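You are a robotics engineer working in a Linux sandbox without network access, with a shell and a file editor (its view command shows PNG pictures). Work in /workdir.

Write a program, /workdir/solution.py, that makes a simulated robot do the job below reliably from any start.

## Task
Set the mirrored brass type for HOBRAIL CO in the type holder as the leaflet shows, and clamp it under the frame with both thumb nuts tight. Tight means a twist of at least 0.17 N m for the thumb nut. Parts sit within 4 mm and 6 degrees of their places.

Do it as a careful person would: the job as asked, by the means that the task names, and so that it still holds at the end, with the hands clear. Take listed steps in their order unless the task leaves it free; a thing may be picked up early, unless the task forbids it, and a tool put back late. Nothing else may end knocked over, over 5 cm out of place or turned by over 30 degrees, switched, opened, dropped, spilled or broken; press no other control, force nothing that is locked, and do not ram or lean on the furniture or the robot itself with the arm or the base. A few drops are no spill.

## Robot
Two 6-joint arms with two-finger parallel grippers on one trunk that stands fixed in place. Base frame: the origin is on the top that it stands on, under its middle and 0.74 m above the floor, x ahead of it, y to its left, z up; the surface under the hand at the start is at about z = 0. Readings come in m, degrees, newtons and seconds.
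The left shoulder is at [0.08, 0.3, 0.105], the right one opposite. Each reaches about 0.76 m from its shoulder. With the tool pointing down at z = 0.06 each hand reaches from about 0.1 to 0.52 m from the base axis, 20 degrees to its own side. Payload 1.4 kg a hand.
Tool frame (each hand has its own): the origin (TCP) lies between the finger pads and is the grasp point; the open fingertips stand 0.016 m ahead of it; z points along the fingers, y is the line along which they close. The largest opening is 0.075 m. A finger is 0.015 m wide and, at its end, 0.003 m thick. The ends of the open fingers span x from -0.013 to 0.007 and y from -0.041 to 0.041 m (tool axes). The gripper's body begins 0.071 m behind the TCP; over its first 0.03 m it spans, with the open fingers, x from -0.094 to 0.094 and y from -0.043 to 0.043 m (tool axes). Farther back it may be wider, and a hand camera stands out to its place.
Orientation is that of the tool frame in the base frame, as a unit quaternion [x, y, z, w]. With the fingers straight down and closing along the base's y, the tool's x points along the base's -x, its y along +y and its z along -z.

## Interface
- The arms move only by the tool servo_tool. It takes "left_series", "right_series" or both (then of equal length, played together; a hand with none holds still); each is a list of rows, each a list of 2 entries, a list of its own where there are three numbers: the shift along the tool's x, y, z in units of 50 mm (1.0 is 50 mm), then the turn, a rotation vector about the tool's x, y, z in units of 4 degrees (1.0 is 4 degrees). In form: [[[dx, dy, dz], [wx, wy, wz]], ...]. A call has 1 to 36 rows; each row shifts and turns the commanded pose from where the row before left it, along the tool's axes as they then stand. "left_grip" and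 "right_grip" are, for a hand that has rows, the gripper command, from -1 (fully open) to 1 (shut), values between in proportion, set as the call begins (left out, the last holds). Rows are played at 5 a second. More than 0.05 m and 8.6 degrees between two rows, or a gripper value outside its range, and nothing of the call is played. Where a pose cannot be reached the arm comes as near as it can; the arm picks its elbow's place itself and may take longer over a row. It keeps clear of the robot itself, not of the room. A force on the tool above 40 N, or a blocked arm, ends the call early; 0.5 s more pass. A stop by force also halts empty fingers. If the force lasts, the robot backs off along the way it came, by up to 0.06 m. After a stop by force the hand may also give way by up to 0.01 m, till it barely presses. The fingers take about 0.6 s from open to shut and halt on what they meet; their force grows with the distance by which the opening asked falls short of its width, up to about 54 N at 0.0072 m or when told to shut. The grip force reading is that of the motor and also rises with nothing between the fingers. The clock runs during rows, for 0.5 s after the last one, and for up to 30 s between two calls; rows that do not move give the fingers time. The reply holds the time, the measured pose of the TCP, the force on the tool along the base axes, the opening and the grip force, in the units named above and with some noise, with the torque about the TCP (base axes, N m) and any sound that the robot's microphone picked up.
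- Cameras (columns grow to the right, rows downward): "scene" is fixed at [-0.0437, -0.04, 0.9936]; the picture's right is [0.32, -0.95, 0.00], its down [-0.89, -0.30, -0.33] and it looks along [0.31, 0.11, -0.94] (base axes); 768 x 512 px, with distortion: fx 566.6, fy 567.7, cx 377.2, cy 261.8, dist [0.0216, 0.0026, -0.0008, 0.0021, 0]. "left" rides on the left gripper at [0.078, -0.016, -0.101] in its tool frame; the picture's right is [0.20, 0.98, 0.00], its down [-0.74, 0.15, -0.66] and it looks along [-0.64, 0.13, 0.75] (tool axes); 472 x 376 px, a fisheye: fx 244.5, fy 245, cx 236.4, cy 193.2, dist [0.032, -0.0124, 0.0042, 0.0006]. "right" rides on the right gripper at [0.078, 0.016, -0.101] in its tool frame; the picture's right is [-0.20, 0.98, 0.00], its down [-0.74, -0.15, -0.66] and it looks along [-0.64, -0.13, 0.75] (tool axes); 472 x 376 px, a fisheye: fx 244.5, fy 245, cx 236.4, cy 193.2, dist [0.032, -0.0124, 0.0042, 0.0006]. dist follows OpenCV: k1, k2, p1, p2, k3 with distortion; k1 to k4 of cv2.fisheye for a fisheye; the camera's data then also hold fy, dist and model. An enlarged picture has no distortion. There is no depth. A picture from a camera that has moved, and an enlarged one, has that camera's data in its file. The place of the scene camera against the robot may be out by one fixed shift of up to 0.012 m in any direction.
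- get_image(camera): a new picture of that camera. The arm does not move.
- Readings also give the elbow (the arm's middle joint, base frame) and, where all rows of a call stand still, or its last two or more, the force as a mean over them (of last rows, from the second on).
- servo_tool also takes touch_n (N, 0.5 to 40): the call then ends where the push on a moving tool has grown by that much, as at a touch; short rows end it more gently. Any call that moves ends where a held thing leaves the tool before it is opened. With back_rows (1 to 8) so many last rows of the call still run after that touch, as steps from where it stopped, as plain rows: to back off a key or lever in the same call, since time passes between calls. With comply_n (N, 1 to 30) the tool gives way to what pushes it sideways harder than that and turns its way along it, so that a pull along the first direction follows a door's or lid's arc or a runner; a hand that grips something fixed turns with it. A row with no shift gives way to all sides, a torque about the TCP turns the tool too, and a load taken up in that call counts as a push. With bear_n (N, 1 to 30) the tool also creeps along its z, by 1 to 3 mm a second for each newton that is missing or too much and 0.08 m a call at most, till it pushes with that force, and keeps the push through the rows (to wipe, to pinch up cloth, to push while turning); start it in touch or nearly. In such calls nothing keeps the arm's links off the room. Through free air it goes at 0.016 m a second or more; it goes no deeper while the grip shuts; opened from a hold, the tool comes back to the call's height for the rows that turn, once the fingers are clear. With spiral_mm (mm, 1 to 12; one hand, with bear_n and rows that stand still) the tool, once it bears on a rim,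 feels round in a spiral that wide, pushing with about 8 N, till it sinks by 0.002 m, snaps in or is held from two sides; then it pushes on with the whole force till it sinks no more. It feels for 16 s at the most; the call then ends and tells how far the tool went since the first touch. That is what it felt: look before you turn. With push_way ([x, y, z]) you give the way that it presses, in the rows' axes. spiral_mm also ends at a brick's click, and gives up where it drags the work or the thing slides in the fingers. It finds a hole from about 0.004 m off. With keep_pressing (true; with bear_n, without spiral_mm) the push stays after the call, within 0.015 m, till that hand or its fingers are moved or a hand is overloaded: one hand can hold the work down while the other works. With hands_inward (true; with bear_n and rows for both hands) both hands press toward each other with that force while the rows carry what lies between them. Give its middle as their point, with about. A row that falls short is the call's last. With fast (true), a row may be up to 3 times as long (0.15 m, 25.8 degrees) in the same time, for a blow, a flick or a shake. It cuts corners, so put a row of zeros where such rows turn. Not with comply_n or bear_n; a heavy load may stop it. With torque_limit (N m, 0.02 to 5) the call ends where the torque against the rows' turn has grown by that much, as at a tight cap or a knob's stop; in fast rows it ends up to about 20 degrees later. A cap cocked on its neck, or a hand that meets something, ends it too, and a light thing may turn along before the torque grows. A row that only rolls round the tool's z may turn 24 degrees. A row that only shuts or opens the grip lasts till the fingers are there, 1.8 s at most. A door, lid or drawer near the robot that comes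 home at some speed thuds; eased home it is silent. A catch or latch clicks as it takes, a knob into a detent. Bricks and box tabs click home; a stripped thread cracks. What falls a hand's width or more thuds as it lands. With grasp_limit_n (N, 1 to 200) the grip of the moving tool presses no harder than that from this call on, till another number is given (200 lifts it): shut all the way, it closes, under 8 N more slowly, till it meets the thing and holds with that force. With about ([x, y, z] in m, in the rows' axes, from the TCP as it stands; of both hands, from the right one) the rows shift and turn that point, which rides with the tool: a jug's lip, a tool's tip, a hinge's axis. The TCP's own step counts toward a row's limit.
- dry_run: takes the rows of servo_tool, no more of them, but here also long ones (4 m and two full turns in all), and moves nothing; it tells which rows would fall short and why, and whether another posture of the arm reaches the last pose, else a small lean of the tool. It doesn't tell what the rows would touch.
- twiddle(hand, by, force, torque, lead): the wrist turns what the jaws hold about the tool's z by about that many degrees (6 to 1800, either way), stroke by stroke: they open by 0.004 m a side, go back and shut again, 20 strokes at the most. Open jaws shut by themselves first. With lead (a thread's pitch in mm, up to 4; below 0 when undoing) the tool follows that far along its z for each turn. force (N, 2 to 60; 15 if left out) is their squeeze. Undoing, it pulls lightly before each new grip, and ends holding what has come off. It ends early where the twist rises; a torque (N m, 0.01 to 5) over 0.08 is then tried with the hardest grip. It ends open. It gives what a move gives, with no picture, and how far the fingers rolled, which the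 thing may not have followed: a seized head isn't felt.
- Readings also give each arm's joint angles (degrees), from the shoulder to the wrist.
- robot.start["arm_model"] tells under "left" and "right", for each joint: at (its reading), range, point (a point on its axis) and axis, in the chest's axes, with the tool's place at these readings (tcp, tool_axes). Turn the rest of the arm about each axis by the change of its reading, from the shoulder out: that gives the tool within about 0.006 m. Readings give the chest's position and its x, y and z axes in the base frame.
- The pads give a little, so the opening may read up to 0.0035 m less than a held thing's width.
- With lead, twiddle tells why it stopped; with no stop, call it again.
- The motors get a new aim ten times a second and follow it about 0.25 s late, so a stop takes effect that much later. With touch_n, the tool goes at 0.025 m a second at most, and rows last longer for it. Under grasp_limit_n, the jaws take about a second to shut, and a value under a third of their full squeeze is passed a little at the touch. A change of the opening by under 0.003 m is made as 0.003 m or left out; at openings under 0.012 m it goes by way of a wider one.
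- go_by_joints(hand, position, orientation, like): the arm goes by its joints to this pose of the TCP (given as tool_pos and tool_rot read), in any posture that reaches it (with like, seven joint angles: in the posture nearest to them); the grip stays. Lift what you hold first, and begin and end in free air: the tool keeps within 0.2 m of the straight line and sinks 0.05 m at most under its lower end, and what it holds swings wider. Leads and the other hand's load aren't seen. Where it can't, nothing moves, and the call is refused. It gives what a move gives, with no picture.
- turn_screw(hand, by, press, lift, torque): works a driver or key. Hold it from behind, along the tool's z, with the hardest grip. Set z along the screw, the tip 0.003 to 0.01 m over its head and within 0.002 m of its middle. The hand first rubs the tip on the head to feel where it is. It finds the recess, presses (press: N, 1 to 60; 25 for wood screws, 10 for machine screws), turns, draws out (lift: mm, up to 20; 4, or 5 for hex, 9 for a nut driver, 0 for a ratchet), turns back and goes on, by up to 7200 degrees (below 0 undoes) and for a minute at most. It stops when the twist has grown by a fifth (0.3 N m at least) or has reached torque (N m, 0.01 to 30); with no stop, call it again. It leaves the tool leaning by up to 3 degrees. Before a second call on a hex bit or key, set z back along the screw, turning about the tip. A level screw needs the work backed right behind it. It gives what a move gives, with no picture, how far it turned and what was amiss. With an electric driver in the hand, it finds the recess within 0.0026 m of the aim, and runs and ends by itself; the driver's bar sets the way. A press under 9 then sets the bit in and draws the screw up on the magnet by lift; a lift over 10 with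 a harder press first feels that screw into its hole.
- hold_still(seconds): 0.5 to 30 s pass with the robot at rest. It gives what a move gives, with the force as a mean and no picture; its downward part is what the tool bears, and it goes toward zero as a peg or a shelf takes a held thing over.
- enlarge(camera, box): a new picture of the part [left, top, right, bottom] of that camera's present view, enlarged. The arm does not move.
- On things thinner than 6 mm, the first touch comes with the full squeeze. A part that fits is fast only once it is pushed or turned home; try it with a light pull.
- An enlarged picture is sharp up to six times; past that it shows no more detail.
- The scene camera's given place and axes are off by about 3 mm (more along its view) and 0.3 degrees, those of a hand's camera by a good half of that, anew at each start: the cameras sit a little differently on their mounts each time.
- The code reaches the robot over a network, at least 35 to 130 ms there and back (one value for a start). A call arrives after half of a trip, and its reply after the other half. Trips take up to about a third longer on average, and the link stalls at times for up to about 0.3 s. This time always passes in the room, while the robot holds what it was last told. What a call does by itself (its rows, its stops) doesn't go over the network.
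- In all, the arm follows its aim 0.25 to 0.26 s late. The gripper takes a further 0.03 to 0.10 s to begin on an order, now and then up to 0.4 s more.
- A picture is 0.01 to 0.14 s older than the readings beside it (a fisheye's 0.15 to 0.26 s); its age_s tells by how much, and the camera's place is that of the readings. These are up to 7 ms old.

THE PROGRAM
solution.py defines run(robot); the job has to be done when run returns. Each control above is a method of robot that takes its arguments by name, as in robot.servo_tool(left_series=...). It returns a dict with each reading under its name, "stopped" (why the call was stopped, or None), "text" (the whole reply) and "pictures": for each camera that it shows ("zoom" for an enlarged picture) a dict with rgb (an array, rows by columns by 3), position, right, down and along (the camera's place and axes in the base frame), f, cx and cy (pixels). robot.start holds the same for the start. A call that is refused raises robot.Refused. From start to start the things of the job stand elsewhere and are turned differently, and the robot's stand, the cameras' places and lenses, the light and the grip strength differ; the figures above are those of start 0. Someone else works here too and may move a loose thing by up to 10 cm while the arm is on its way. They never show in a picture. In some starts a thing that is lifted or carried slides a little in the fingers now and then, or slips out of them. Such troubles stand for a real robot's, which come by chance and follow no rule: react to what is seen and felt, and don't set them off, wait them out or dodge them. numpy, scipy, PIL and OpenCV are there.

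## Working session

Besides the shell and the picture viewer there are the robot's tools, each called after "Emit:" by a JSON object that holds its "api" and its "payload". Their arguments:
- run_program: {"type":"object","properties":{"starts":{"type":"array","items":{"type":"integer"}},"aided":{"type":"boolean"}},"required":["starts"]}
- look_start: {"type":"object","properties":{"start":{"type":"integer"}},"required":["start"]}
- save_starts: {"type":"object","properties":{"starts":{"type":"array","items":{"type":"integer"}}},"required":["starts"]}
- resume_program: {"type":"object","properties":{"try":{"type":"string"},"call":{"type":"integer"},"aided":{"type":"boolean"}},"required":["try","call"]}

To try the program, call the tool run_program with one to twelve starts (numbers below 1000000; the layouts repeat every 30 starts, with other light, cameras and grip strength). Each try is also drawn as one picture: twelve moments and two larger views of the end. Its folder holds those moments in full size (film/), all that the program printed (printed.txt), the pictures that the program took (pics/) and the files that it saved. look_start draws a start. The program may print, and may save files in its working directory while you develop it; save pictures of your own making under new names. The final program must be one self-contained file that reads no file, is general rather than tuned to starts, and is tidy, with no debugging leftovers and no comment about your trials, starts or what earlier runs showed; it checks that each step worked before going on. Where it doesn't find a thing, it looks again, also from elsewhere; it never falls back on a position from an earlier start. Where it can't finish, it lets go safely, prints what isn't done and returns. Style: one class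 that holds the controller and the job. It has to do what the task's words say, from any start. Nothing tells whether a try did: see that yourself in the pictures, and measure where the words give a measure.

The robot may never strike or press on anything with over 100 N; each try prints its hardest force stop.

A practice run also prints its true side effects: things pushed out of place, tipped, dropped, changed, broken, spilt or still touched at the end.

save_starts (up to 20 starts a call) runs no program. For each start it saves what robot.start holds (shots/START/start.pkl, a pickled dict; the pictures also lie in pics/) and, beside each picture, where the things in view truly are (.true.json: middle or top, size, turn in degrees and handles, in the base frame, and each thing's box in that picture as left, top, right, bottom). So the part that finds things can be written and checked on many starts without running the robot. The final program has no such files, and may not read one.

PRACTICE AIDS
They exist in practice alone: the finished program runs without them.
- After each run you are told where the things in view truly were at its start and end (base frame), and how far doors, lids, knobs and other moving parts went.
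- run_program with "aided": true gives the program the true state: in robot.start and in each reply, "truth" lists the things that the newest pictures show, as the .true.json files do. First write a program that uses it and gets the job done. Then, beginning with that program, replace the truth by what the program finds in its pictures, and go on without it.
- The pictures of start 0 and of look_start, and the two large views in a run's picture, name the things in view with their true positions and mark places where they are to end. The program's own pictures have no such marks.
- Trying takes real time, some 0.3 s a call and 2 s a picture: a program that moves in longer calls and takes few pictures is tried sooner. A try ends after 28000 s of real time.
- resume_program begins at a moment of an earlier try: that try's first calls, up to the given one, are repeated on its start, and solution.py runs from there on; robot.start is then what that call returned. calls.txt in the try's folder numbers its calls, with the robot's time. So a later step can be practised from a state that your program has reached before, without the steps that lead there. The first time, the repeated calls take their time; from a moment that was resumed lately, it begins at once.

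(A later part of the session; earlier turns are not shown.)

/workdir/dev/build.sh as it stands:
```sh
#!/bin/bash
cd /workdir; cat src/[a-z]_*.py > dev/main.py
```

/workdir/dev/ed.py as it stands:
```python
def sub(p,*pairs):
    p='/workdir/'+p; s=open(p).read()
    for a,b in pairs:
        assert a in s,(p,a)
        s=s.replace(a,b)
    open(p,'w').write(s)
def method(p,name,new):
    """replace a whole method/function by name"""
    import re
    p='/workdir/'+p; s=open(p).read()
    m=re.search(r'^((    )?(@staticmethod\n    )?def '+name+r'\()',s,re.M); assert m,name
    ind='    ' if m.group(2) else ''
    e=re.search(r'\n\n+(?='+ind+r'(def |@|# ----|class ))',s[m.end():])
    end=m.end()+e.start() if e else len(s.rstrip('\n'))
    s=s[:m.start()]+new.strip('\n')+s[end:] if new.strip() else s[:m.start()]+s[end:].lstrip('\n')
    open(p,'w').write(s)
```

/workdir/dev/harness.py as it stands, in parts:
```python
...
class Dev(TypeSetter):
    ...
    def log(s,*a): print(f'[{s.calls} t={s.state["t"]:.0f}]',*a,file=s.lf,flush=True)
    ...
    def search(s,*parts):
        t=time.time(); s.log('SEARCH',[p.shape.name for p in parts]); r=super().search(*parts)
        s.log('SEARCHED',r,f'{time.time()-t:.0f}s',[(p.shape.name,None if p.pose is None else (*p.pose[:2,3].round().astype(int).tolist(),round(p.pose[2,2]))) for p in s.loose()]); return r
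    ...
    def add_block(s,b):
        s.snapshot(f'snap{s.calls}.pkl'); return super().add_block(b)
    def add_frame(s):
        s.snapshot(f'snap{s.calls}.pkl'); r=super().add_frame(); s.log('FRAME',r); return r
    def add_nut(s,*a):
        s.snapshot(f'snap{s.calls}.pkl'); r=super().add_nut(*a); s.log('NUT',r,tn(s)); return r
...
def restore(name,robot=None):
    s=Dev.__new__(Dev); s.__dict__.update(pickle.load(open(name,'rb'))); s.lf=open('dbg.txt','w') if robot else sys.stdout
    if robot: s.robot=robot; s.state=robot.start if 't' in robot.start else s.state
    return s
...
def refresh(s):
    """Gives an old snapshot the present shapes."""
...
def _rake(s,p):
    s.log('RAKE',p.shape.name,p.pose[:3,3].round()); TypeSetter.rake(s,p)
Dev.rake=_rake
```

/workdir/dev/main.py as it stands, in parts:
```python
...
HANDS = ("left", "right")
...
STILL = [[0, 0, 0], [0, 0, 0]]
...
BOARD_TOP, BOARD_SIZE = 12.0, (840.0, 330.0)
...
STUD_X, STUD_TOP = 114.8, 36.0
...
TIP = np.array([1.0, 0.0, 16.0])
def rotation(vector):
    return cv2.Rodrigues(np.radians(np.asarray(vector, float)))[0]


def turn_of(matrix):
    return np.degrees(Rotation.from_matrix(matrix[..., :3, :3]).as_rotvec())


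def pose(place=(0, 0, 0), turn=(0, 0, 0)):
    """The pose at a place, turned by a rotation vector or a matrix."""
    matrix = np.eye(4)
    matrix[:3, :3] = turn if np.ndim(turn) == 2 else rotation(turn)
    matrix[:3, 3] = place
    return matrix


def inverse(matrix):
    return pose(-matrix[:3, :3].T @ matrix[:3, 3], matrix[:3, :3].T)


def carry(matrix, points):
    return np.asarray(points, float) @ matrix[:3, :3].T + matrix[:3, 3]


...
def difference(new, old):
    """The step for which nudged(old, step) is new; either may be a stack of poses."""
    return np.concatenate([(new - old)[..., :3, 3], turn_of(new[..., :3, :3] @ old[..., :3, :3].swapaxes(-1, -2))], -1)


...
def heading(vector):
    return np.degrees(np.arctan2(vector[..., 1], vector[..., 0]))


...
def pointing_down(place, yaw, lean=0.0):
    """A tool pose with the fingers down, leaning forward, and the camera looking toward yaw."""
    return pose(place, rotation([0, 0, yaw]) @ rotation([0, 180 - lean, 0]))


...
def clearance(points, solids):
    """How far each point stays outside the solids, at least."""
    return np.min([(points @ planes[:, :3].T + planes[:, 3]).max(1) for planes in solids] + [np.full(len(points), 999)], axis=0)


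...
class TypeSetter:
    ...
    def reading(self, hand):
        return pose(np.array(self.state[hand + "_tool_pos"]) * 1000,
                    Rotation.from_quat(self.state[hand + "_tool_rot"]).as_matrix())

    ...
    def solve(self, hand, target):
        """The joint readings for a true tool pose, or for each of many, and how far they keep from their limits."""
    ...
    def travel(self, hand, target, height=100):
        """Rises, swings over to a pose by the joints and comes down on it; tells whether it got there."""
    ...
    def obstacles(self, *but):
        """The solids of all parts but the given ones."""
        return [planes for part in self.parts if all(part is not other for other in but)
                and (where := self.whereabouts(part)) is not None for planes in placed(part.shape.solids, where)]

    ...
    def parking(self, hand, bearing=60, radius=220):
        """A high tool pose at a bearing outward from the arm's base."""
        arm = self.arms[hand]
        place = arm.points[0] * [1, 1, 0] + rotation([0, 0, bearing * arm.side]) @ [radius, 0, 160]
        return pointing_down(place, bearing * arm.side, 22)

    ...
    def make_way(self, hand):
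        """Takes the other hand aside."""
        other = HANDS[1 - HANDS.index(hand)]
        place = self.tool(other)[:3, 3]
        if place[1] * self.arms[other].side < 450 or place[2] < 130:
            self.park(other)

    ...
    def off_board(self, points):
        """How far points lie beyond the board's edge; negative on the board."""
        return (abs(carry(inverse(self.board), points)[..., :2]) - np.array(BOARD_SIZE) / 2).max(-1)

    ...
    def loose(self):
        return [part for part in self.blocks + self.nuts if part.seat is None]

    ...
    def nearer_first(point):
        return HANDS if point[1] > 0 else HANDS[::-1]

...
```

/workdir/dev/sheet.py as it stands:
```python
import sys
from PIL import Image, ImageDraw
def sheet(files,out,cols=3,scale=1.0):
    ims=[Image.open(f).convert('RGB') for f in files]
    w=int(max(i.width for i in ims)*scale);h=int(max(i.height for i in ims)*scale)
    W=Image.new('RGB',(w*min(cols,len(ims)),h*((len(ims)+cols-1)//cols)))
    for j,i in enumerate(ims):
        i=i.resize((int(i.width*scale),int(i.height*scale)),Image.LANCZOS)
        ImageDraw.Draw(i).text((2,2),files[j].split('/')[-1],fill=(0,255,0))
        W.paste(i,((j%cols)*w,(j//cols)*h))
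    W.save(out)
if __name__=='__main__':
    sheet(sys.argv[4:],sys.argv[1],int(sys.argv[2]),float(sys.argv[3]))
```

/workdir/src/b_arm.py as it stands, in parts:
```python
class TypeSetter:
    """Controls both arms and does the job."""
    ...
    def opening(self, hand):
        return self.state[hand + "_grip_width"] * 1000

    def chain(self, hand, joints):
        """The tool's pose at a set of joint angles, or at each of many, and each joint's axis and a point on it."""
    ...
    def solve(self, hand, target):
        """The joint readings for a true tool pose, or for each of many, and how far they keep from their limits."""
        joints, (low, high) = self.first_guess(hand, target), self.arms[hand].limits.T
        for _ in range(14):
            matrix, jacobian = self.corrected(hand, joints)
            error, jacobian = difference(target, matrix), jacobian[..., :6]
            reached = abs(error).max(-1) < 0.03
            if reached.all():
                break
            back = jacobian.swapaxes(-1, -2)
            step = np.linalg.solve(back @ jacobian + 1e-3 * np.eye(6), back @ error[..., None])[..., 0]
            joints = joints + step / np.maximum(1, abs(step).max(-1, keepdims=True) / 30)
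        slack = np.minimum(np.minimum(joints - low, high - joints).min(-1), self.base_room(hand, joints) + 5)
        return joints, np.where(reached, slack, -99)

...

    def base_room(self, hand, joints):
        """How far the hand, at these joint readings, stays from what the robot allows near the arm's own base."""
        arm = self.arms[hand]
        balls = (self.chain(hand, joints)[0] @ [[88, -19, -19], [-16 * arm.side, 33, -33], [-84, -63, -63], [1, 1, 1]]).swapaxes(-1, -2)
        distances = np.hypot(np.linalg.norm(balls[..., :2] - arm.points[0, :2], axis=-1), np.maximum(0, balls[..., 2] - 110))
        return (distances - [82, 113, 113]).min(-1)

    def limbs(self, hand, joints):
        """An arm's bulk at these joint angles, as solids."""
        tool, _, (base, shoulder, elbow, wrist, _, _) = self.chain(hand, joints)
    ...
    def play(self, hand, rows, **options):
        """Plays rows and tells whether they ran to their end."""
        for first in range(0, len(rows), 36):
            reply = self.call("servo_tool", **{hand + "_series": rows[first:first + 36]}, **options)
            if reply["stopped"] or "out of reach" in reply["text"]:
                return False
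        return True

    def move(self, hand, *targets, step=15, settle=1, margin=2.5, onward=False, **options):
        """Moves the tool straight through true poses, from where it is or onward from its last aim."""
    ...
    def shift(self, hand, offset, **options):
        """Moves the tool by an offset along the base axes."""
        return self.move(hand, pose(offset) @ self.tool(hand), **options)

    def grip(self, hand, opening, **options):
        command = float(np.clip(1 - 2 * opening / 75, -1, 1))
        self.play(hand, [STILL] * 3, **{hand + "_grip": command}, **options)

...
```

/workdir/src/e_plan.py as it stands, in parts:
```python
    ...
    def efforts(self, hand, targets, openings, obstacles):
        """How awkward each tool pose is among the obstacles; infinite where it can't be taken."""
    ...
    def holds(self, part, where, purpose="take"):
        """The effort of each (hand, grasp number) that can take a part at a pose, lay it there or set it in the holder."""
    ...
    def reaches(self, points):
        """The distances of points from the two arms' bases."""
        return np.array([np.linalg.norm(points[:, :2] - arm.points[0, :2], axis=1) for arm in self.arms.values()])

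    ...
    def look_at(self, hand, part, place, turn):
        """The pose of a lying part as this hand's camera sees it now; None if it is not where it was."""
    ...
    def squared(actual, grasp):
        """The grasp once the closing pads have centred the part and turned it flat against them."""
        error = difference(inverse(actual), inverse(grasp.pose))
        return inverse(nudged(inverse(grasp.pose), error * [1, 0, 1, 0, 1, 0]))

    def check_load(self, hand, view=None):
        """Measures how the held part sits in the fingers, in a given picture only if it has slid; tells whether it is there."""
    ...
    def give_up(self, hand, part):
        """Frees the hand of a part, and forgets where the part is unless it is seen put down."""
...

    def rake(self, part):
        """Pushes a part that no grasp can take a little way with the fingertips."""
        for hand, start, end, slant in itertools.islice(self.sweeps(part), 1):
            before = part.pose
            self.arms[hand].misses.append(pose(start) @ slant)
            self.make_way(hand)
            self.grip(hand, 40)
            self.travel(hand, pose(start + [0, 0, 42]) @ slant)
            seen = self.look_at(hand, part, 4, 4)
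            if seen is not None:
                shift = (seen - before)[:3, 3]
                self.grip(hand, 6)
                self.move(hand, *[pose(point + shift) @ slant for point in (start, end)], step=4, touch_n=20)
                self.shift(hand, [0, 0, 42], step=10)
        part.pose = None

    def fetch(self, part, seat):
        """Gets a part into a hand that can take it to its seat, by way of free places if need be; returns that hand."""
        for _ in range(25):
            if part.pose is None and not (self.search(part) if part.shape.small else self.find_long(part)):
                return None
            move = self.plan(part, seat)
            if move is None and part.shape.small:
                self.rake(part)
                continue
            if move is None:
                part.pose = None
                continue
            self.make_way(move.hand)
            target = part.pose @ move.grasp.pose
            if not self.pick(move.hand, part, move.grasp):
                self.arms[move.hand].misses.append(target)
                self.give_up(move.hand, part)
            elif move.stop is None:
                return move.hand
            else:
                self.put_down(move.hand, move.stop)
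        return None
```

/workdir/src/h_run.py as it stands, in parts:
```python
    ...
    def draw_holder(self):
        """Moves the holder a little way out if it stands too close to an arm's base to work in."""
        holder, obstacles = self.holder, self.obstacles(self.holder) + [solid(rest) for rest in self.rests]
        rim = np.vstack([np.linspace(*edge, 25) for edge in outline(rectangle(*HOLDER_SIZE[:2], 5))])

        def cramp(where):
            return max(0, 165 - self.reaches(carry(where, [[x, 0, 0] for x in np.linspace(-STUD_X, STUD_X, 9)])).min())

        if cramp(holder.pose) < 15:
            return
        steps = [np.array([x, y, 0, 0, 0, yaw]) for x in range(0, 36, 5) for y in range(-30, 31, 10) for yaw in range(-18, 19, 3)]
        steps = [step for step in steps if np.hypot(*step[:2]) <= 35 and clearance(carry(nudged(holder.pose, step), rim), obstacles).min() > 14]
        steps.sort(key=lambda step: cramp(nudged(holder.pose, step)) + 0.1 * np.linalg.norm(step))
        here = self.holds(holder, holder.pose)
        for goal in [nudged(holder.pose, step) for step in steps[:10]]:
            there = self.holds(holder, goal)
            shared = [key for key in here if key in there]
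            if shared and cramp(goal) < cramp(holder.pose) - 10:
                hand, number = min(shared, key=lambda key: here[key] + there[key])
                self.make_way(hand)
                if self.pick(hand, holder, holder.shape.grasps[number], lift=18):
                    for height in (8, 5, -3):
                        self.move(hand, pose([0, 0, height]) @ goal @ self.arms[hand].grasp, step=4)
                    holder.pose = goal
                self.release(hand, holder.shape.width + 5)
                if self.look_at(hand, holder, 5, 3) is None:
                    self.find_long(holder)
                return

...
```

```bash
cd /workdir; ls runs/030_start17/film runs/030_start2/film | head -40; python3 dev/sheet.py dev/a.png 2 0.75 $(ls runs/030_start2/film/* | sed -n '4p') $(ls runs/030_start17/film/* | sed -n '6p')
```

```text
runs/030_start17/film:
00_0s.png
01_59s.png
02_121s.png
03_204s.png
04_319s.png
05_495s.png
06_736s.png
07_1010s.png
08_1320s.png
09_1645s.png
10_2022s.png
11_2441s.png

runs/030_start2/film:
00_0s.png
01_45s.png
02_93s.png
03_151s.png
04_223s.png
05_323s.png
06_444s.png
07_610s.png
08_877s.png
09_1110s.png
10_1311s.png
11_1508s.png
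```

View /workdir/dev/a.png

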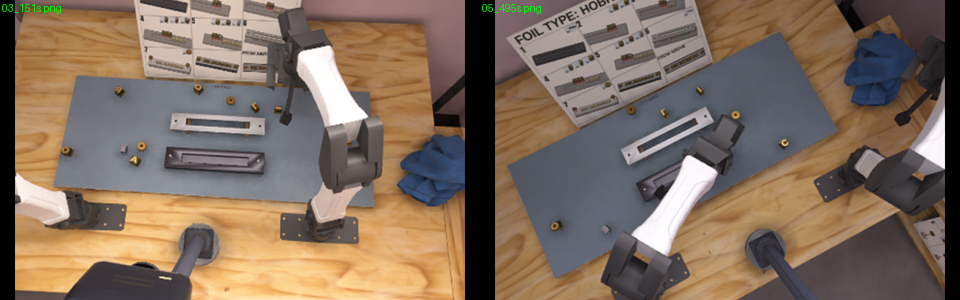

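```bash
cd /workdir; cat > solution.py <<'EOF'
import sys,re; sys.path.insert(0,'/workdir/dev')
from harness import *
def run(robot):
    s=Dev(robot); out=[]
    for a in s.arms.values(): a.errors*=0
    rng=np.random.default_rng(1)
    for bearing,radius in ((60,220),(110,220)):
        s.travel('right',s.parking('right',bearing,radius),140)
        s.travel('left',pointing_down([300,-50,100],-50,20),120)
        for k in range(45):
            lean=rng.uniform(15,50); yaw=rng.uniform(-130,-40); roll=rng.uniform(-100,100); z=rng.uniform(30,90)
            R=pointing_down([0,0,0],yaw,lean)@pose(turn=[0,0,roll])
            b=rng.uniform(0,90); d=rotation([0,0,b])[:,0]
            T=[pose(np.array([60,-300,z])+d*r)@R for r in np.arange(200,39,-8.)]
            J,sl=s.solve('left',np.array(T))
            if sl[0]<3: continue
            rows=[]; here=s.reading('left')
            for t in T:
                c=inverse(here)@t; rows.append([(c[:3,3]/50).tolist(),(turn_of(c)/4).tolist()]); here=t
            r=robot.dry_run(left_series=rows); txt=r['text']
            m=re.search(r'row (\d+): ([^;]*);',txt)
            if k<2: s.log(txt[:600])
            out.append((bearing,T,sl,m and int(m.group(1)),m and m.group(2)))
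    pickle.dump(out,open('probe.pkl','wb'))
EOF
```

```text
(no output)
```

Emit:
{"api": "run_program", "payload": {"starts": [2]}}

```text
start 2: the program ran to its end; ended at 24 s after 73 calls; force stops 0; side effects: none; picture: runs/031_start2/film.png
truly, at the start (base frame, m): type holder middle [0.219, -0.022, 0.03], turned -91.0 degrees; letter o block middle [0.223, 0.373, 0.024], turned -101.0 degrees; letter b block middle [0.292, -0.372, 0.024], turned -72.0 degrees; letter r block middle [0.407, 0.26, 0.024], turned -122.0 degrees; letter a block middle [0.207, 0.189, 0.024], turned -110.0 degrees; letter i block middle [0.375, -0.186, 0.024], turned 176.0 degrees; letter l block middle [0.378, -0.122, 0.024], turned 131.0 degrees; spacer block middle [0.237, 0.223, 0.024], turned -91.0 degrees; letter c block middle [0.204, -0.41, 0.024], turned -137.0 degrees; letter o block middle [0.427, 0.039, 0.024], turned -126.0 degrees; clamp frame middle [0.324, -0.023, 0.024], turned -91.0 degrees; thumb nut middle [0.249, 0.177, 0.02], turned -162.0 degrees; thumb nut middle [0.397, -0.053, 0.02], turned -41.0 degrees; type board middle [0.289, -0.022, 0.01], turned -91.0 degrees; type leaflet middle [0.565, -0.01, 0.133], turned -90.0 degrees; blue t-shirt middle [0.232, -0.619, 0.032], its own corners (two of the hem, then the upper outer ends) [[0.311, -0.615, 0.001], [0.239, -0.623, 0.001], [0.183, -0.521, 0.001], [0.287, -0.696, 0.001]], the middle of its top edge [0.148, -0.597, 0.005], 20% lying open
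truly, at the end (base frame, m): type holder middle [0.219, -0.022, 0.03], turned -91.0 degrees; letter o block middle [0.223, 0.373, 0.024], turned -101.0 degrees; letter b block middle [0.292, -0.372, 0.024], turned -72.0 degrees; letter r block middle [0.407, 0.26, 0.024], turned -122.0 degrees; letter a block middle [0.207, 0.189, 0.024], turned -110.0 degrees; letter i block middle [0.375, -0.186, 0.024], turned 176.0 degrees; spacer block middle [0.237, 0.223, 0.024], turned -91.0 degrees; letter o block middle [0.427, 0.039, 0.024], turned -126.0 degrees; clamp frame middle [0.324, -0.023, 0.024], turned -91.0 degrees; thumb nut middle [0.249, 0.177, 0.02], turned -162.0 degrees; thumb nut middle [0.397, -0.053, 0.02], turned -41.0 degrees; type board middle [0.289, -0.022, 0.01], turned -91.0 degrees; type leaflet middle [0.565, -0.01, 0.133], turned -90.0 degrees; blue t-shirt middle [0.232, -0.619, 0.032], its own corners (two of the hem, then the upper outer ends) [[0.311, -0.615, 0.001], [0.239, -0.623, 0.001], [0.183, -0.521, 0.001], [0.287, -0.696, 0.001]], the middle of its top edge [0.148, -0.597, 0.005], 20% lying open
```

```bash
cd /workdir; cat runs/031_start2/dbg.txt | cut -c1-500 | head -12; cat > dev/t_r.py <<'EOF'
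import sys; sys.path.insert(0,'/workdir/dev')
from harness import *
from scipy.optimize import least_squares
D=pickle.load(open('runs/031_start2/probe.pkl','rb'))
import collections
print(collections.Counter((b,w) for b,T,sl,n,w in D))
for b,T,sl,n,w in D:
    if w and 'other' in w:
        t=T[n-1]; balls=carry(t,[[88,-16,-84],[-19,33,-63],[-19,-33,-63],[0,0,0]])
        print(b,n,'tcp',t[:3,3].round(),'d',np.linalg.norm(balls[:,:2]-[60,-300],axis=1).round(),'z',balls[:,2].round())
EOF
python3 dev/t_r.py | head -50
```

```text
[2 t=9] left hand would fall short: row 8, 9, 10, 11, 12, 13, 14, 15, 16, 17, 18, 19, 20, 21 (row 8: the arm would meet the other arm; short by 0.004 m and 0.0 degrees; no clear posture reaches the last pose from here)
[4 t=20] left hand would fall short: row 17, 18, 19, 20, 21 (row 17: the arm would meet the robot's body; short by 0.006 m and 0.0 degrees; no clear posture reaches the last pose from here)
[4 t=20] left hand would fall short: row 6, 7, 8, 9, 10, 11, 12, 13, 14, 15, 16, 17, 18, 19, 20, 21 (row 6: the arm would meet the other arm; short by 0.004 m and 0.0 degrees; no clear posture reaches the last pose from here)
Counter({(60, 'the arm would meet the other arm'): 27, (110, 'the arm would meet the other arm'): 17, (60, "the arm would meet the robot's body"): 11, (110, "the arm would meet the robot's body"): 11, (60, 'joint 4 at its end (1 is at the shoulder)'): 1, (110, "the arm can't take that pose from this posture"): 1, (110, 'joint 4 at its end (1 is at the shoulder)'): 1})
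60 8 tcp [ 187. -232.   87.] d [ 51. 166. 150. 144.] z [150. 126. 160.  87.]
60 14 tcp [ 145. -256.   77.] d [137. 149.  88.  96.] z [ 98. 123. 147.  77.]
60 13 tcp [ 155. -258.   42.] d [192. 148.  98. 104.] z [ 74. 100. 111.  42.]
60 16 tcp [  65. -220.   89.] d [203. 109. 115.  80.] z [ 95. 148. 150.  89.]
60 17 tcp [ 129. -279.   78.] d [ 59. 109.  71.  72.] z [126. 115. 151.  78.]
60 9 tcp [ 160. -208.   83.] d [228. 127. 121. 136.] z [150. 154. 135.  83.]
60 12 tcp [  89. -192.   73.] d [215. 102. 153. 112.] z [114. 144. 131.  73.]
60 10 tcp [  67. -172.   78.] d [235. 121. 166. 128.] z [119. 149. 136.  78.]
60 11 tcp [ 132. -204.   55.] d [221. 103. 150. 120.] z [123. 127. 105.  55.]
60 7 tcp [  87. -150.   80.] d [242. 130. 186. 152.] z [153. 150. 132.  80.]
60 11 tcp [ 165. -243.   53.] d [ 45. 152. 128. 120.] z [127. 106. 124.  53.]
60 14 tcp [ 148. -262.   30.] d [184. 147.  97.  96.] z [47. 83. 98. 30.]
60 13 tcp [ 103. -206.   53.] d [220. 108. 141. 104.] z [ 83. 123. 109.  53.]
60 15 tcp [ 142. -267.   90.] d [ 84. 135.  87.  88.] z [151. 137. 163.  90.]
60 13 tcp [ 108. -207.   76.] d [200. 142.  97. 104.] z [134. 128. 149.  76.]
60 10 tcp [ 158. -217.   52.] d [215. 138. 106. 128.] z [ 78. 125.  97.  52.]
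60 13 tcp [  94. -202.   76.] d [196.  94. 152. 104.] z [148. 147. 118.  76.]
60 13 tcp [ 133. -226.   71.] d [217. 101. 136. 104.] z [117. 142.  98.  71.]
60 14 tcp [ 127. -231.   38.] d [122. 145.  84.  96.] z [108.  93. 110.  38.]
60 15 tcp [ 146. -280.   62.] d [201.  99. 103.  88.] z [ 80. 134.  98.  62.]
60 14 tcp [ 154. -281.   81.] d [127. 151.  94.  96.] z [ 94. 117. 149.  81.]
60 10 tcp [ 147. -206.   72.] d [189. 150.  94. 128.] z [104. 142. 128.  72.]
60 16 tcp [ 106. -235.   81.] d [ 86. 124.  72.  80.] z [136. 133. 154.  81.]
60 12 tcp [ 172. -295.   76.] d [ 97. 147.  88. 112.] z [ 88. 123. 144.  76.]
60 11 tcp [ 173. -259.   38.] d [191. 159. 101. 120.] z [ 66. 100. 103.  38.]
60 14 tcp [ 149. -263.   77.] d [112. 146.  88.  96.] z [105. 119. 148.  77.]
60 17 tcp [ 105. -244.   70.] d [165. 130.  79.  72.] z [123. 109. 144.  70.]
110 6 tcp [  72. -140.   87.] d [265. 182. 157. 160.] z [134. 151. 155.  87.]
110 7 tcp [ 212. -295.   86.] d [225. 142. 115. 152.] z [116. 158. 116.  86.]
110 17 tcp [  98. -239.   74.] d [123. 130.  71.  72.] z [152. 120. 147.  74.]
110 12 tcp [ 112. -201.   70.] d [226. 111. 144. 112.] z [113. 140.  95.  70.]
110 10 tcp [ 161. -221.   60.] d [211. 155. 108. 128.] z [ 99. 128. 122.  60.]
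110 11 tcp [ 157. -230.   45.] d [212. 142. 105. 120.] z [ 77. 115. 102.  45.]
110 11 tcp [ 180. -290.   34.] d [158. 143.  80. 120.] z [24. 97. 82. 34.]
110 10 tcp [ 176. -245.   46.] d [226. 126. 118. 128.] z [ 99. 119.  95.  46.]
110 17 tcp [ 111. -250.   45.] d [ 94. 122.  67.  72.] z [112.  96. 117.  45.]
110 16 tcp [ 113. -240.   51.] d [106. 134.  78.  80.] z [110.  98. 125.  51.]
110 13 tcp [ 144. -238.   89.] d [150. 150.  86. 104.] z [122. 145. 159.  89.]
110 11 tcp [ 168. -248.   46.] d [135. 154.  89. 120.] z [ 85. 110. 113.  46.]
110 10 tcp [ 169. -233.   54.] d [221. 153. 114. 128.] z [ 97. 121. 118.  54.]
110 9 tcp [ 132. -185.   78.] d [235. 165. 129. 136.] z [118. 142. 144.  78.]
110 16 tcp [ 125. -254.   36.] d [ 68. 122.  80.  80.] z [ 89.  77. 110.  36.]
110 7 tcp [ 126. -163.   38.] d [255. 166. 145. 152.] z [ 87. 106. 101.  38.]
110 10 tcp [ 180. -256.   81.] d [235. 117. 145. 128.] z [136. 153. 116.  81.]
```

```bash
cd /workdir; cp -r src dev/src_bak2; cat > /tmp/e.py <<'EOF'
import sys; sys.path.insert(0,'/workdir/dev')
from ed import *
method('src/b_arm.py','base_room','''
    def base_room(self, hand, joints):
        """How far the hand, at these joint readings, stays from what the robot allows near the arms' bases."""
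        arm, tool = self.arms[hand], self.chain(hand, joints)[0]
        balls = (tool @ [[88, -19, -19], [-16 * arm.side, 33, -33], [-84, -63, -63], [1, 1, 1]]).swapaxes(-1, -2)
        distances = np.hypot(np.linalg.norm(balls[..., :2] - arm.points[0, :2], axis=-1), np.maximum(0, balls[..., 2] - 110))
        across = np.linalg.norm(tool[..., :2, 3] - arm.points[0, :2] * [1, -1], axis=-1)
        return np.minimum((distances - [82, 113, 113]).min(-1), across - 150)
''')
method('src/e_plan.py','pick','''
    def close_on(self, hand, part, grasp):
        """Shuts the fingers round a part, aiming by the hand's camera on the way down; returns the grasp as last seen."""
        self.make_way(hand)
        self.grip(hand, grasp.width + 14)
        self.travel(hand, pose([0, 0, 45]) @ part.pose @ grasp.pose)
        for height, place, turn in ((18, 4, 4), (1, 2, 2)):
            for _ in range(3):
                seen = self.look_at(hand, part, place, turn)
                if seen is None:
                    return None
                target = pose([0, 0, height]) @ seen @ grasp.pose
                if height > 1 or np.linalg.norm(difference(target, self.tool(hand))[:2]) < 2.5:
                    break
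                self.move(hand, pose([0, 0, 17]) @ target)
            self.move(hand, target, step=8)
        for attempt in range(5):
            seen = self.look_at(hand, part, 2, 2)
            if seen is None or attempt == 4 or (abs(difference(seen @ grasp.pose, self.tool(hand))[:3]) < [1.3, 1.3, 1]).all():
                break
            self.move(hand, seen @ grasp.pose)
        actual = inverse(part.pose if seen is None else seen) @ self.tool(hand)
        self.grip(hand, 0, grasp_limit_n=30 if part.shape.small else 200)
        self.play(hand, [STILL] * 2)
        return actual

    def pick(self, hand, part, grasp, lift=45):
        """Takes a part and lifts it; tells whether it is held."""
        arm, actual = self.arms[hand], self.close_on(hand, part, grasp)
        if actual is None or abs(self.opening(hand) + 0.6 - grasp.width) > 2:
            return False
        arm.load, arm.grasp, part.raised = part, self.squared(actual, grasp), 0.0
        self.shift(hand, [0, 0, lift], step=10)
        return self.check_load(hand)
''')
method('src/e_plan.py','sweeps','''
    def rough_grasp(self, part):
        """The easiest hand and grasp that get the fingers round a part, square to its faces or not; None if there is none."""
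        corners = carry(part.pose, part.shape.corners)
        floor, top = corners[:, 2].min(), corners[:, 2].max()
        grasps, faults = [], []
        for lean, yaw, roll, short in itertools.product((0, 14, 26, 35, 43), range(0, 360, 15), range(0, 360, 15), (0, 5)):
            slant = pointing_down([0, 0, 0], yaw, lean) @ pose(turn=[0, 0, roll])
            if abs(slant[2, 1]) < 0.4 and (lean or not yaw):
                width = round(np.ptp(corners @ slant[:3, 1]))
                drop = abs(slant[2, 1]) * (width / 2 + 10) + abs(slant[2, 0]) * 6
                tip = np.r_[corners.mean(0)[:2] - short * slant[:2, 2], max(floor + 2 + drop, top - 9)]
                if tip[2] < top - 4:
                    grasps.append(Record(pose=inverse(part.pose) @ pose(tip) @ slant @ pose(-TIP), width=width))
                    faults.append(8 * abs(slant[2, 1]) + short / 4 + width / 8)
        targets, openings = part.pose @ np.array([grasp.pose for grasp in grasps]), [grasp.width + 14 for grasp in grasps]
        costs = np.array([self.efforts(hand, targets, openings, self.obstacles(part)) + faults for hand in HANDS])
        arm, number = np.unravel_index(costs.argmin(), costs.shape)
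        return (HANDS[arm], grasps[number]) if costs.min() < 100 else None
''')
method('src/e_plan.py','rake','''
    def draw_out(self, part):
        """Takes a part out of a cramped place and sets it down at a free one; tells whether a hand could try."""
        choice = self.rough_grasp(part)
        if choice is None:
            return False
        hand, grasp = choice
        arm = self.arms[hand]
        arm.misses.append(part.pose @ grasp.pose)
        actual = self.close_on(hand, part, grasp)
        if actual is not None and self.opening(hand) > 8:
            arm.load, arm.grasp = part, actual
            self.shift(hand, [0, 0, 45], step=10)
        self.give_up(hand, part)
        return True
''')
sub('src/e_plan.py',("""            if move is None and part.shape.small:
                self.rake(part)
                continue
            if move is None:
                part.pose = None
                continue
            self.make_way(move.hand)
""","""            if move is None:
                if not part.shape.small or not self.draw_out(part):
                    part.pose = None
                continue
"""))
sub('src/h_run.py',("""                self.make_way(hand)
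                if self.pick(hand, holder""","""                if self.pick(hand, holder"""))
sub('dev/harness.py',("""    s.log('RAKE',p.shape.name,p.pose[:3,3].round()); TypeSetter.rake(s,p)
Dev.rake=_rake""","""    s.log('RAKE',p.shape.name,p.pose[:3,3].round()); r=TypeSetter.draw_out(s,p); s.log('RAKE done',r); return r
Dev.draw_out=_rake"""))
EOF
python3 /tmp/e.py; dev/build.sh; cat > dev/t_r.py <<'EOF'
import sys; sys.path.insert(0,'/workdir/dev')
from harness import *
def desc(s,p):
    t=time.time(); r=s.rough_grasp(p)
    if r is None: return None
    T=p.pose@r[1].pose
    return r[0],T[:3,3].round(),'z',T[:3,2],'y',T[:3,1],r[1].width,f'{time.time()-t:.1f}s'
for f,name in (('030_start2/snap164','H'),('030_start17/snap318','A'),('026_start14/snap550','_')):
    s=refresh(restore(f'runs/{f}.pkl')); p=[b for b in s.blocks if b.shape.name==name][0]
    print(f,p.pose[:3,3].round(),desc(s,p))
    if name=='A':
        for x,y in ((140,322),(130,300),(120,300),(165,300),(115,250),(110,200),(120,380)):
            for rest in (0,1,2):
                p.pose=pose([x,y,0],[0,0,40])@p.shape.rests[rest]; print('  ',x,y,rest,desc(s,p))
EOF
python3 dev/t_r.py
```

```text
030_start2/snap164 [ 137. -318.   12.] ('right', array([ 147., -320.,   41.]), 'z', array([-0.55,  0.15, -0.82]), 'y', array([0.26, 0.97, 0.  ]), 28, '1.0s')
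030_start17/snap318 [163. 267.  12.] ('left', array([158., 265.,  27.]), 'z', array([-0.55, -0.15, -0.82]), 'y', array([-0.26,  0.97,  0.  ]), 23, '1.1s')
   140 322 0 ('left', array([149., 329.,  27.]), 'z', array([-0.48, -0.48, -0.73]), 'y', array([-0.71,  0.71,  0.  ]), 24, '1.1s')
   140 322 1 None
   140 322 2 ('left', array([151., 329.,  27.]), 'z', array([-0.41, -0.41, -0.82]), 'y', array([-0.83,  0.53,  0.15]), 30, '1.1s')
   130 300 0 None
   130 300 1 None
   130 300 2 None
   120 300 0 None
   120 300 1 None
   120 300 2 None
   165 300 0 ('left', array([170., 306.,  30.]), 'z', array([-0.22, -0.38, -0.9 ]), 'y', array([-0.87,  0.5 ,  0.  ]), 28, '1.2s')
   165 300 1 ('left', array([177., 310.,  26.]), 'z', array([-0.41, -0.41, -0.82]), 'y', array([-0.53,  0.83, -0.15]), 26, '1.2s')
   165 300 2 ('left', array([176., 307.,  27.]), 'z', array([-0.41, -0.41, -0.82]), 'y', array([-0.53,  0.83, -0.15]), 31, '1.2s')
   115 250 0 ('left', array([121., 239.,  27.]), 'z', array([-0.34,  0.59, -0.73]), 'y', array([ 0.93,  0.12, -0.34]), 36, '1.1s')
   115 250 1 ('left', array([123., 241.,  26.]), 'z', array([-0.34,  0.59, -0.73]), 'y', array([ 0.93,  0.12, -0.34]), 36, '1.1s')
   115 250 2 ('left', array([128., 242.,  27.]), 'z', array([-0.5 ,  0.29, -0.82]), 'y', array([0.08, 0.95, 0.29]), 35, '1.1s')
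   110 200 0 ('left', array([116., 194.,  30.]), 'z', array([-0.31,  0.31, -0.9 ]), 'y', array([0.71, 0.71, 0.  ]), 24, '1.2s')
   110 200 1 ('left', array([119., 196.,  27.]), 'z', array([-0.31,  0.31, -0.9 ]), 'y', array([0.71, 0.71, 0.  ]), 27, '1.2s')
   110 200 2 ('left', array([118., 192.,  28.]), 'z', array([-0.31,  0.31, -0.9 ]), 'y', array([0.71, 0.71, 0.  ]), 24, '1.3s')
   120 380 0 ('left', array([128., 381.,  30.]), 'z', array([-0.42, -0.11, -0.9 ]), 'y', array([-0.03,  0.99, -0.11]), 32, '1.2s')
   120 380 1 ('left', array([130., 388.,  26.]), 'z', array([-0.41, -0.41, -0.82]), 'y', array([-0.71,  0.71,  0.  ]), 23, '1.2s')
   120 380 2 ('left', array([130., 379.,  28.]), 'z', array([-0.42, -0.11, -0.9 ]), 'y', array([-0.03,  0.99, -0.11]), 35, '1.2s')
026_start14/snap550 [152. 279.   6.] None
```

```bash
cd /workdir; grep -A14 -E "^\[(407|486|500) .*RAKE" runs/030_start17/dbg.txt | grep -v SEARCH | cut -c1-210 | head -40; sed -n '408,414p;487,494p' runs/030_start17/calls.txt | cut -c1-200
```

```text
[407 t=709] RAKE A [140. 322.  25.]
[418 t=736]   spot 156 scene [('A', [154, 324], 0, 0.68)]
[418 t=736]   inspect [139. 322.   9.]
[421 t=749]   inspect [ 177. -340.   12.]
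[425 t=758]   inspect [ 267. -340.   12.]
[428 t=764]   inspect [ 357. -340.   12.]
[431 t=769]   inspect [ 447. -340.   12.]
[434 t=775]   inspect [ 177. -219.   12.]
[437 t=782]   inspect [ 267. -219.   12.]
[440 t=786]   inspect [ 357. -219.   12.]
[443 t=790]   inspect [ 447. -219.   12.]
[446 t=794]   inspect [177. -98.  12.]
[449 t=800]   inspect [267. -97.  12.]
[452 t=804]   inspect [357. -97.  12.]
--
[486 t=861] RAKE A [140. 321.  25.]
[497 t=889]   spot 220 scene [('A', [154, 324], 0, 0.68)]
[497 t=889]   inspect [139. 322.   9.]
[500 t=902]   spot 224 left [('A', [153, 323], 0, 0.73)]
[500 t=902] PLAN A [153. 323.  12.] None 24.1s
[500 t=902] RAKE A [153. 323.  12.]
[511 t=929]   spot 227 scene [('I', [455, -49], 1, 0.99)]
[511 t=929]   spot 242 scene [('A', [141, 321], -1, 0.7)]
[511 t=929]   inspect [140. 321.   9.]
[514 t=943]   spot 246 left [('A', [152, 323], 0, 0.73)]
[514 t=943] PLAN A [152. 323.  12.] None 27.0s
[514 t=943] RAKE A [152. 323.  12.]
[525 t=970]   spot 264 scene [('A', [154, 324], 0, 0.69)]
[525 t=970]   inspect [139. 322.   9.]
[528 t=983]   spot 268 left [('A', [139, 320], -1, 0.73)]
[528 t=983] PLAN A [139. 320.  25.] None 24.9s
408 736.0 s servo_tool
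409 736.2 s enlarge
410 736.3 s enlarge
411 736.5 s enlarge
412 736.6 s enlarge
413 736.8 s enlarge
414 736.9 s enlarge
487 888.7 s servo_tool
488 888.9 s enlarge
489 889.0 s enlarge
490 889.2 s enlarge
491 889.3 s enlarge
492 889.5 s enlarge
493 889.6 s enlarge
494 889.8 s enlarge
```

```bash
cd /workdir; mkdir -p dev/src_rough; cp src/* dev/src_rough/; cp dev/src_bak2/e_plan.py dev/src_bak2/h_run.py src/; cat > /tmp/e.py <<'EOF'
import sys; sys.path.insert(0,'/workdir/dev')
from ed import *
sub('src/e_plan.py',("""        arm = self.arms[hand]
        self.grip(hand, grasp.width + 14)
""","""        arm = self.arms[hand]
        self.make_way(hand)
        self.grip(hand, grasp.width + 14)
"""))
method('src/e_plan.py','sweeps','''
    def tracks(self, part):
        """Straight ways for a fingertip that pushes a part toward more room, best first."""
        corners, obstacles = carry(part.pose, part.shape.corners), self.obstacles(part) + self.walls
        middle, tracks = np.r_[corners.mean(0)[:2], corners[:, 2].min() + 6], []
        for bearing, length in itertools.product(range(0, 360, 15), (40, 70, 100)):
            steps = np.r_[-25, np.linspace(0, length, length // 15 + 1), length + 16]
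            track = middle + np.outer(steps, rotation([0, 0, bearing])[:, 0])
            edge = self.off_board(track[1:]) * (1 if middle[2] < BOARD_TOP else -1)
            room = np.minimum(clearance(track[1:] + [0, 0, 3], obstacles), edge)
            crowding = max(0, 180 - self.reaches(track[-1:]).min()) + 2 * max(0, 35 - room[-1])
            if room.min() > min(17, room[0] - 1.5):
                tracks.append((crowding + 0.2 * length + 10 * self.random.random(), track[:-1]))
        return [track for _, track in sorted(tracks, key=lambda entry: entry[0])]

    def sweep_for(self, part):
        """A hand and the tool poses through which it can push a part toward more room; None if there are none."""
        slants = np.array([pointing_down([0, 0, 0], yaw, lean) @ pose(turn=[0, 0, roll]) @ pose(-TIP) for lean in (0, 20, 36, 45, 54)
                           for yaw in range(0, 360 if lean else 1, 15) for roll in range(0, 360, 15)])
        for track, hand in itertools.product(self.tracks(part), self.nearer_first(part.pose[:3, 3])):
            # The tool swings along with the arm, so that it keeps its lean toward the arm's base.
            frames = np.array([pose(point, [0, 0, heading(point - self.arms[hand].points[0])]) for point in track])
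            options, costs = slants, np.zeros(len(slants))
            for number, frame in enumerate(frames):
                if len(options):
                    among = self.obstacles(part) if number else self.obstacles()
                    costs = np.maximum(costs, self.efforts(hand, frame @ options, [6] * len(options), among))
                    options, costs = options[costs < 12], costs[costs < 12]
            if len(options):
                return hand, frames @ options[np.argmin(costs)]
        return None
''')
method('src/e_plan.py','rake','''
    def rake(self, part):
        """Pushes a part that no grasp can take some way with the fingertips; tells whether a hand could try."""
        sweep = self.sweep_for(part)
        if sweep is None:
            return False
        (hand, way), before = sweep, part.pose
        self.arms[hand].misses.append(way[0])
        self.make_way(hand)
        self.grip(hand, 40)
        self.travel(hand, pose([0, 0, 42]) @ way[0])
        seen = self.look_at(hand, part, 4, 4)
        way = way if seen is None else pose((seen - before)[:3, 3]) @ way
        self.grip(hand, 6)
        self.move(hand, pose([0, 0, 20]) @ way[0], step=6)
        self.move(hand, *way, step=4, touch_n=20)
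        self.shift(hand, [0, 0, 42], step=10)
        part.pose = None
        return True

    def make_room(self, part):
        """Takes the loose part that lies nearest to a cramped one to a free place."""
        others = [other for other in self.loose() if other is not part and other.pose is not None]
        for other in sorted(others, key=lambda other: np.linalg.norm((other.pose - part.pose)[:2, 3])):
            takes = self.holds(other, other.pose)
            if takes and np.linalg.norm((other.pose - part.pose)[:2, 3]) < 175:
                hand, number = min(takes, key=takes.get)
                self.pick(hand, other, other.shape.grasps[number])
                self.give_up(hand, other)
                return
        part.pose = None
''')
sub('src/e_plan.py',("""            if move is None and part.shape.small:
                self.rake(part)
                continue
            if move is None:
                part.pose = None
                continue
            self.make_way(move.hand)
""","""            if move is None:
                if not part.shape.small or not self.rake(part):
                    self.make_room(part)
                continue
"""))
sub('src/h_run.py',("""                self.make_way(hand)
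                if self.pick(hand, holder""","""                if self.pick(hand, holder"""))
sub('dev/harness.py',("TypeSetter.draw_out(s,p)","TypeSetter.rake(s,p)"),("Dev.draw_out=_rake","Dev.rake=_rake"))
EOF
python3 /tmp/e.py; dev/build.sh; cat > dev/t_r.py <<'EOF'
import sys; sys.path.insert(0,'/workdir/dev')
from harness import *
def desc(s,p):
    t=time.time(); r=s.sweep_for(p)
    if r is None: return None,f'{time.time()-t:.1f}s'
    T=r[1]
    return r[0],carry(T[0],TIP).round(),carry(T[-1],TIP).round(),'z',T[0,:3,2],'y',T[0,:3,1],f'{time.time()-t:.1f}s'
for f,name in (('030_start2/snap164','H'),('030_start17/snap318','A'),('026_start14/snap550','_')):
    s=refresh(restore(f'runs/{f}.pkl')); p=[b for b in s.blocks if b.shape.name==name][0]
    print(f,p.pose[:3,3].round(),desc(s,p))
    if name=='A':
      for clear in (0,1):
        if clear: s.blocks[7].pose=None
        for x,y in ((140,322),(130,300),(120,300),(115,250)):
            for rest in (1,):
                p.pose=pose([x,y,0],[0,0,40])@p.shape.rests[rest]; print('  ',x,y,rest,desc(s,p))
EOF
python3 dev/t_r.py
```

```text
030_start2/snap164 [ 137. -318.   12.] ('right', array([ 131., -342.,   18.]), array([ 163., -221.,   18.]), 'z', array([-0.41,  0.42, -0.81]), 'y', array([0.71, 0.7 , 0.  ]), '11.9s')
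030_start17/snap318 [163. 267.  12.] ('left', array([148., 238.,   6.]), array([148., 333.,   6.]), 'z', array([-0.1 ,  0.58, -0.81]), 'y', array([0.12, 0.81, 0.57]), '6.9s')
   140 322 1 ('left', array([143., 298.,   6.]), array([143., 423.,   6.]), 'z', array([-0.59,  0.01, -0.81]), 'y', array([-0.56,  0.72,  0.42]), '0.5s')
   130 300 1 (None, '10.6s')
   120 300 1 (None, '9.9s')
   115 250 1 (None, '9.5s')
   140 322 1 ('left', array([143., 298.,   6.]), array([143., 423.,   6.]), 'z', array([-0.56,  0.17, -0.81]), 'y', array([-0.35,  0.84,  0.42]), '0.6s')
   130 300 1 (None, '10.1s')
   120 300 1 (None, '9.6s')
   115 250 1 (None, '9.7s')
026_start14/snap550 [152. 279.   6.] ('left', array([141., 306.,   6.]), array([141., 181.,   6.]), 'z', array([-0.48, -0.33, -0.81]), 'y', array([ 0.5 ,  0.66, -0.57]), '0.6s')
```

```bash
cd /workdir; cat > dev/one.py <<'EOF'
import sys,glob; sys.path.insert(0,'/workdir/dev')
from harness import *
SNAPS=[l.strip() for l in open('/workdir/dev/snaps.txt') if l.strip()]
def pick_snap(robot):
    best=min(SNAPS,key=lambda f:abs(pickle.load(open('/workdir/runs/'+f,'rb'))['state']['t']-robot.start['t']))
    s=refresh(restore('/workdir/runs/'+best,robot)); s.log('SNAP',best); return s
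def run(robot):
    s=pick_snap(robot)
    todo=[b for b in s.blocks if b.seat is None]
    if todo: print(s.add_block(todo[0]))
    elif s.frame.seat is None: print(s.add_frame())
    else: print([s.add_nut(n,x) for n,x in zip(s.nuts,(-STUD_X,STUD_X)) if n.seat is None])
EOF
cp dev/one.py solution.py; printf '030_start2/snap164.pkl\n030_start17/snap318.pkl\n' > dev/snaps.txt
```

```text
(no output)
```

Emit:
{"api": "resume_program", "payload": {"try": "030_start2", "call": 164, "aided": true}}

```text
start 2: the program ran to its end; ended at 901 s after 233 calls; force stops 0; side effects: none; picture: runs/032_start2/film.png
truly, at the start (base frame, m): type holder middle [0.219, -0.022, 0.03], turned -91.0 degrees; letter o block middle [0.223, 0.373, 0.024], turned -101.0 degrees; letter b block middle [0.292, -0.372, 0.024], turned -72.0 degrees; letter r block middle [0.407, 0.26, 0.024], turned -122.0 degrees; letter a block middle [0.207, 0.189, 0.024], turned -110.0 degrees; letter i block middle [0.375, -0.186, 0.024], turned 176.0 degrees; letter l block middle [0.378, -0.122, 0.024], turned 131.0 degrees; spacer block middle [0.237, 0.223, 0.024], turned -91.0 degrees; letter c block middle [0.204, -0.41, 0.024], turned -137.0 degrees; letter o block middle [0.427, 0.039, 0.024], turned -126.0 degrees; clamp frame middle [0.324, -0.023, 0.024], turned -91.0 degrees; thumb nut middle [0.249, 0.177, 0.02], turned -162.0 degrees; thumb nut middle [0.397, -0.053, 0.02], turned -41.0 degrees; type board middle [0.289, -0.022, 0.01], turned -91.0 degrees; type leaflet middle [0.565, -0.01, 0.133], turned -90.0 degrees; blue t-shirt middle [0.232, -0.619, 0.032], its own corners (two of the hem, then the upper outer ends) [[0.311, -0.615, 0.001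], [0.239, -0.623, 0.001], [0.183, -0.521, 0.001], [0.287, -0.696, 0.001]], the middle of its top edge [0.148, -0.597, 0.005], 20% lying open
truly, at the end (base frame, m): type holder middle [0.219, -0.022, 0.03], turned -91.0 degrees; letter h block middle [0.218, -0.099, 0.036], turned -91.0 degrees; letter o block middle [0.223, 0.373, 0.024], turned -101.0 degrees; letter b block middle [0.292, -0.372, 0.024], turned -72.0 degrees; letter r block middle [0.407, 0.26, 0.024], turned -122.0 degrees; letter a block middle [0.207, 0.189, 0.024], turned -110.0 degrees; letter i block middle [0.375, -0.186, 0.024], turned 176.0 degrees; letter l block middle [0.378, -0.122, 0.024], turned 131.0 degrees; spacer block middle [0.237, 0.223, 0.024], turned -91.0 degrees; letter c block middle [0.255, -0.227, 0.024], turned -102.0 degrees; letter o block middle [0.427, 0.039, 0.024], turned -126.0 degrees; clamp frame middle [0.324, -0.023, 0.024], turned -91.0 degrees; thumb nut middle [0.249, 0.177, 0.02], turned -162.0 degrees; thumb nut middle [0.397, -0.053, 0.02], turned -41.0 degrees; type board middle [0.289, -0.022, 0.01], turned -91.0 degrees; type leaflet middle [0.565, -0.01, 0.133], turned -90.0 degrees
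True
```

Emit:
{"api": "resume_program", "payload": {"try": "030_start17", "call": 318, "aided": true}}

```text
start 17: the program ran to its end; ended at 885 s after 164 calls; force stops 0; side effects: none; picture: runs/033_start17/film.png
truly, at the start (base frame, m): type holder middle [0.275, 0.09, 0.03], turned -90.0 degrees; letter h block middle [0.237, -0.241, 0.024], turned 126.0 degrees; letter o block middle [0.299, 0.45, 0.024], turned 91.0 degrees; letter b block middle [0.394, -0.215, 0.024], turned -155.0 degrees; letter r block middle [0.451, 0.366, 0.024], turned 162.0 degrees; letter a block middle [0.151, 0.267, 0.011], turned -73.0 degrees; letter i block middle [0.452, -0.044, 0.024], turned -74.0 degrees; letter l block middle [0.44, 0.07, 0.024], turned 96.0 degrees; spacer block middle [0.232, 0.34, 0.024], turned 108.0 degrees; letter c block middle [0.216, -0.177, 0.024], turned 107.0 degrees; letter o block middle [0.461, 0.258, 0.024], turned -30.0 degrees; clamp frame middle [0.38, 0.09, 0.024], turned -90.0 degrees; thumb nut middle [0.491, 0.147, 0.02], turned -9.0 degrees; thumb nut middle [0.346, -0.099, 0.02], turned -128.0 degrees; type board middle [0.345, 0.09, 0.01], turned -90.0 degrees; blue t-shirt middle [0.282, -0.519, 0.032], its own corners (two of the hem, then the upper outer ends) [[0.361, -0.515, 0.001], [0.289, -0.523, 0.001], [0.233, -0.421, 0.001], [0.337, -0.596, 0.001]], the middle of its top edge [0.198, -0.497, 0.005], 20% lying open
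truly, at the end (base frame, m): type holder middle [0.278, 0.09, 0.03], turned -91.0 degrees; letter h block middle [0.276, 0.013, 0.036], turned -91.0 degrees; letter o block middle [0.299, 0.45, 0.024], turned 91.0 degrees; letter b block middle [0.277, 0.05, 0.036], turned -91.0 degrees; letter r block middle [0.277, 0.067, 0.036], turned -91.0 degrees; letter a block middle [0.085, 0.457, 0.011], turned -11.0 degrees; letter i block middle [0.452, -0.044, 0.024], turned -74.0 degrees; letter l block middle [0.44, 0.07, 0.024], turned 96.0 degrees; spacer block middle [0.157, 0.533, 0.007], turned -7.0 degrees; letter c block middle [0.216, -0.177, 0.024], turned 107.0 degrees; letter o block middle [0.276, 0.032, 0.036], turned -91.0 degrees; clamp frame middle [0.38, 0.09, 0.024], turned -90.0 degrees; thumb nut middle [0.491, 0.147, 0.02], turned -9.0 degrees; thumb nut middle [0.346, -0.099, 0.02], turned -128.0 degrees; blue t-shirt middle [0.282, -0.519, 0.032], its own corners (two of the hem, then the upper outer ends) [[0.361, -0.515, 0.001], [0.289, -0.523, 0.001], [0.233, -0.421, 0.001], [0.337, -0.596, 0.001]], the middle of its top edge [0.198, -0.497, 0.005], 20% lying open
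False
```

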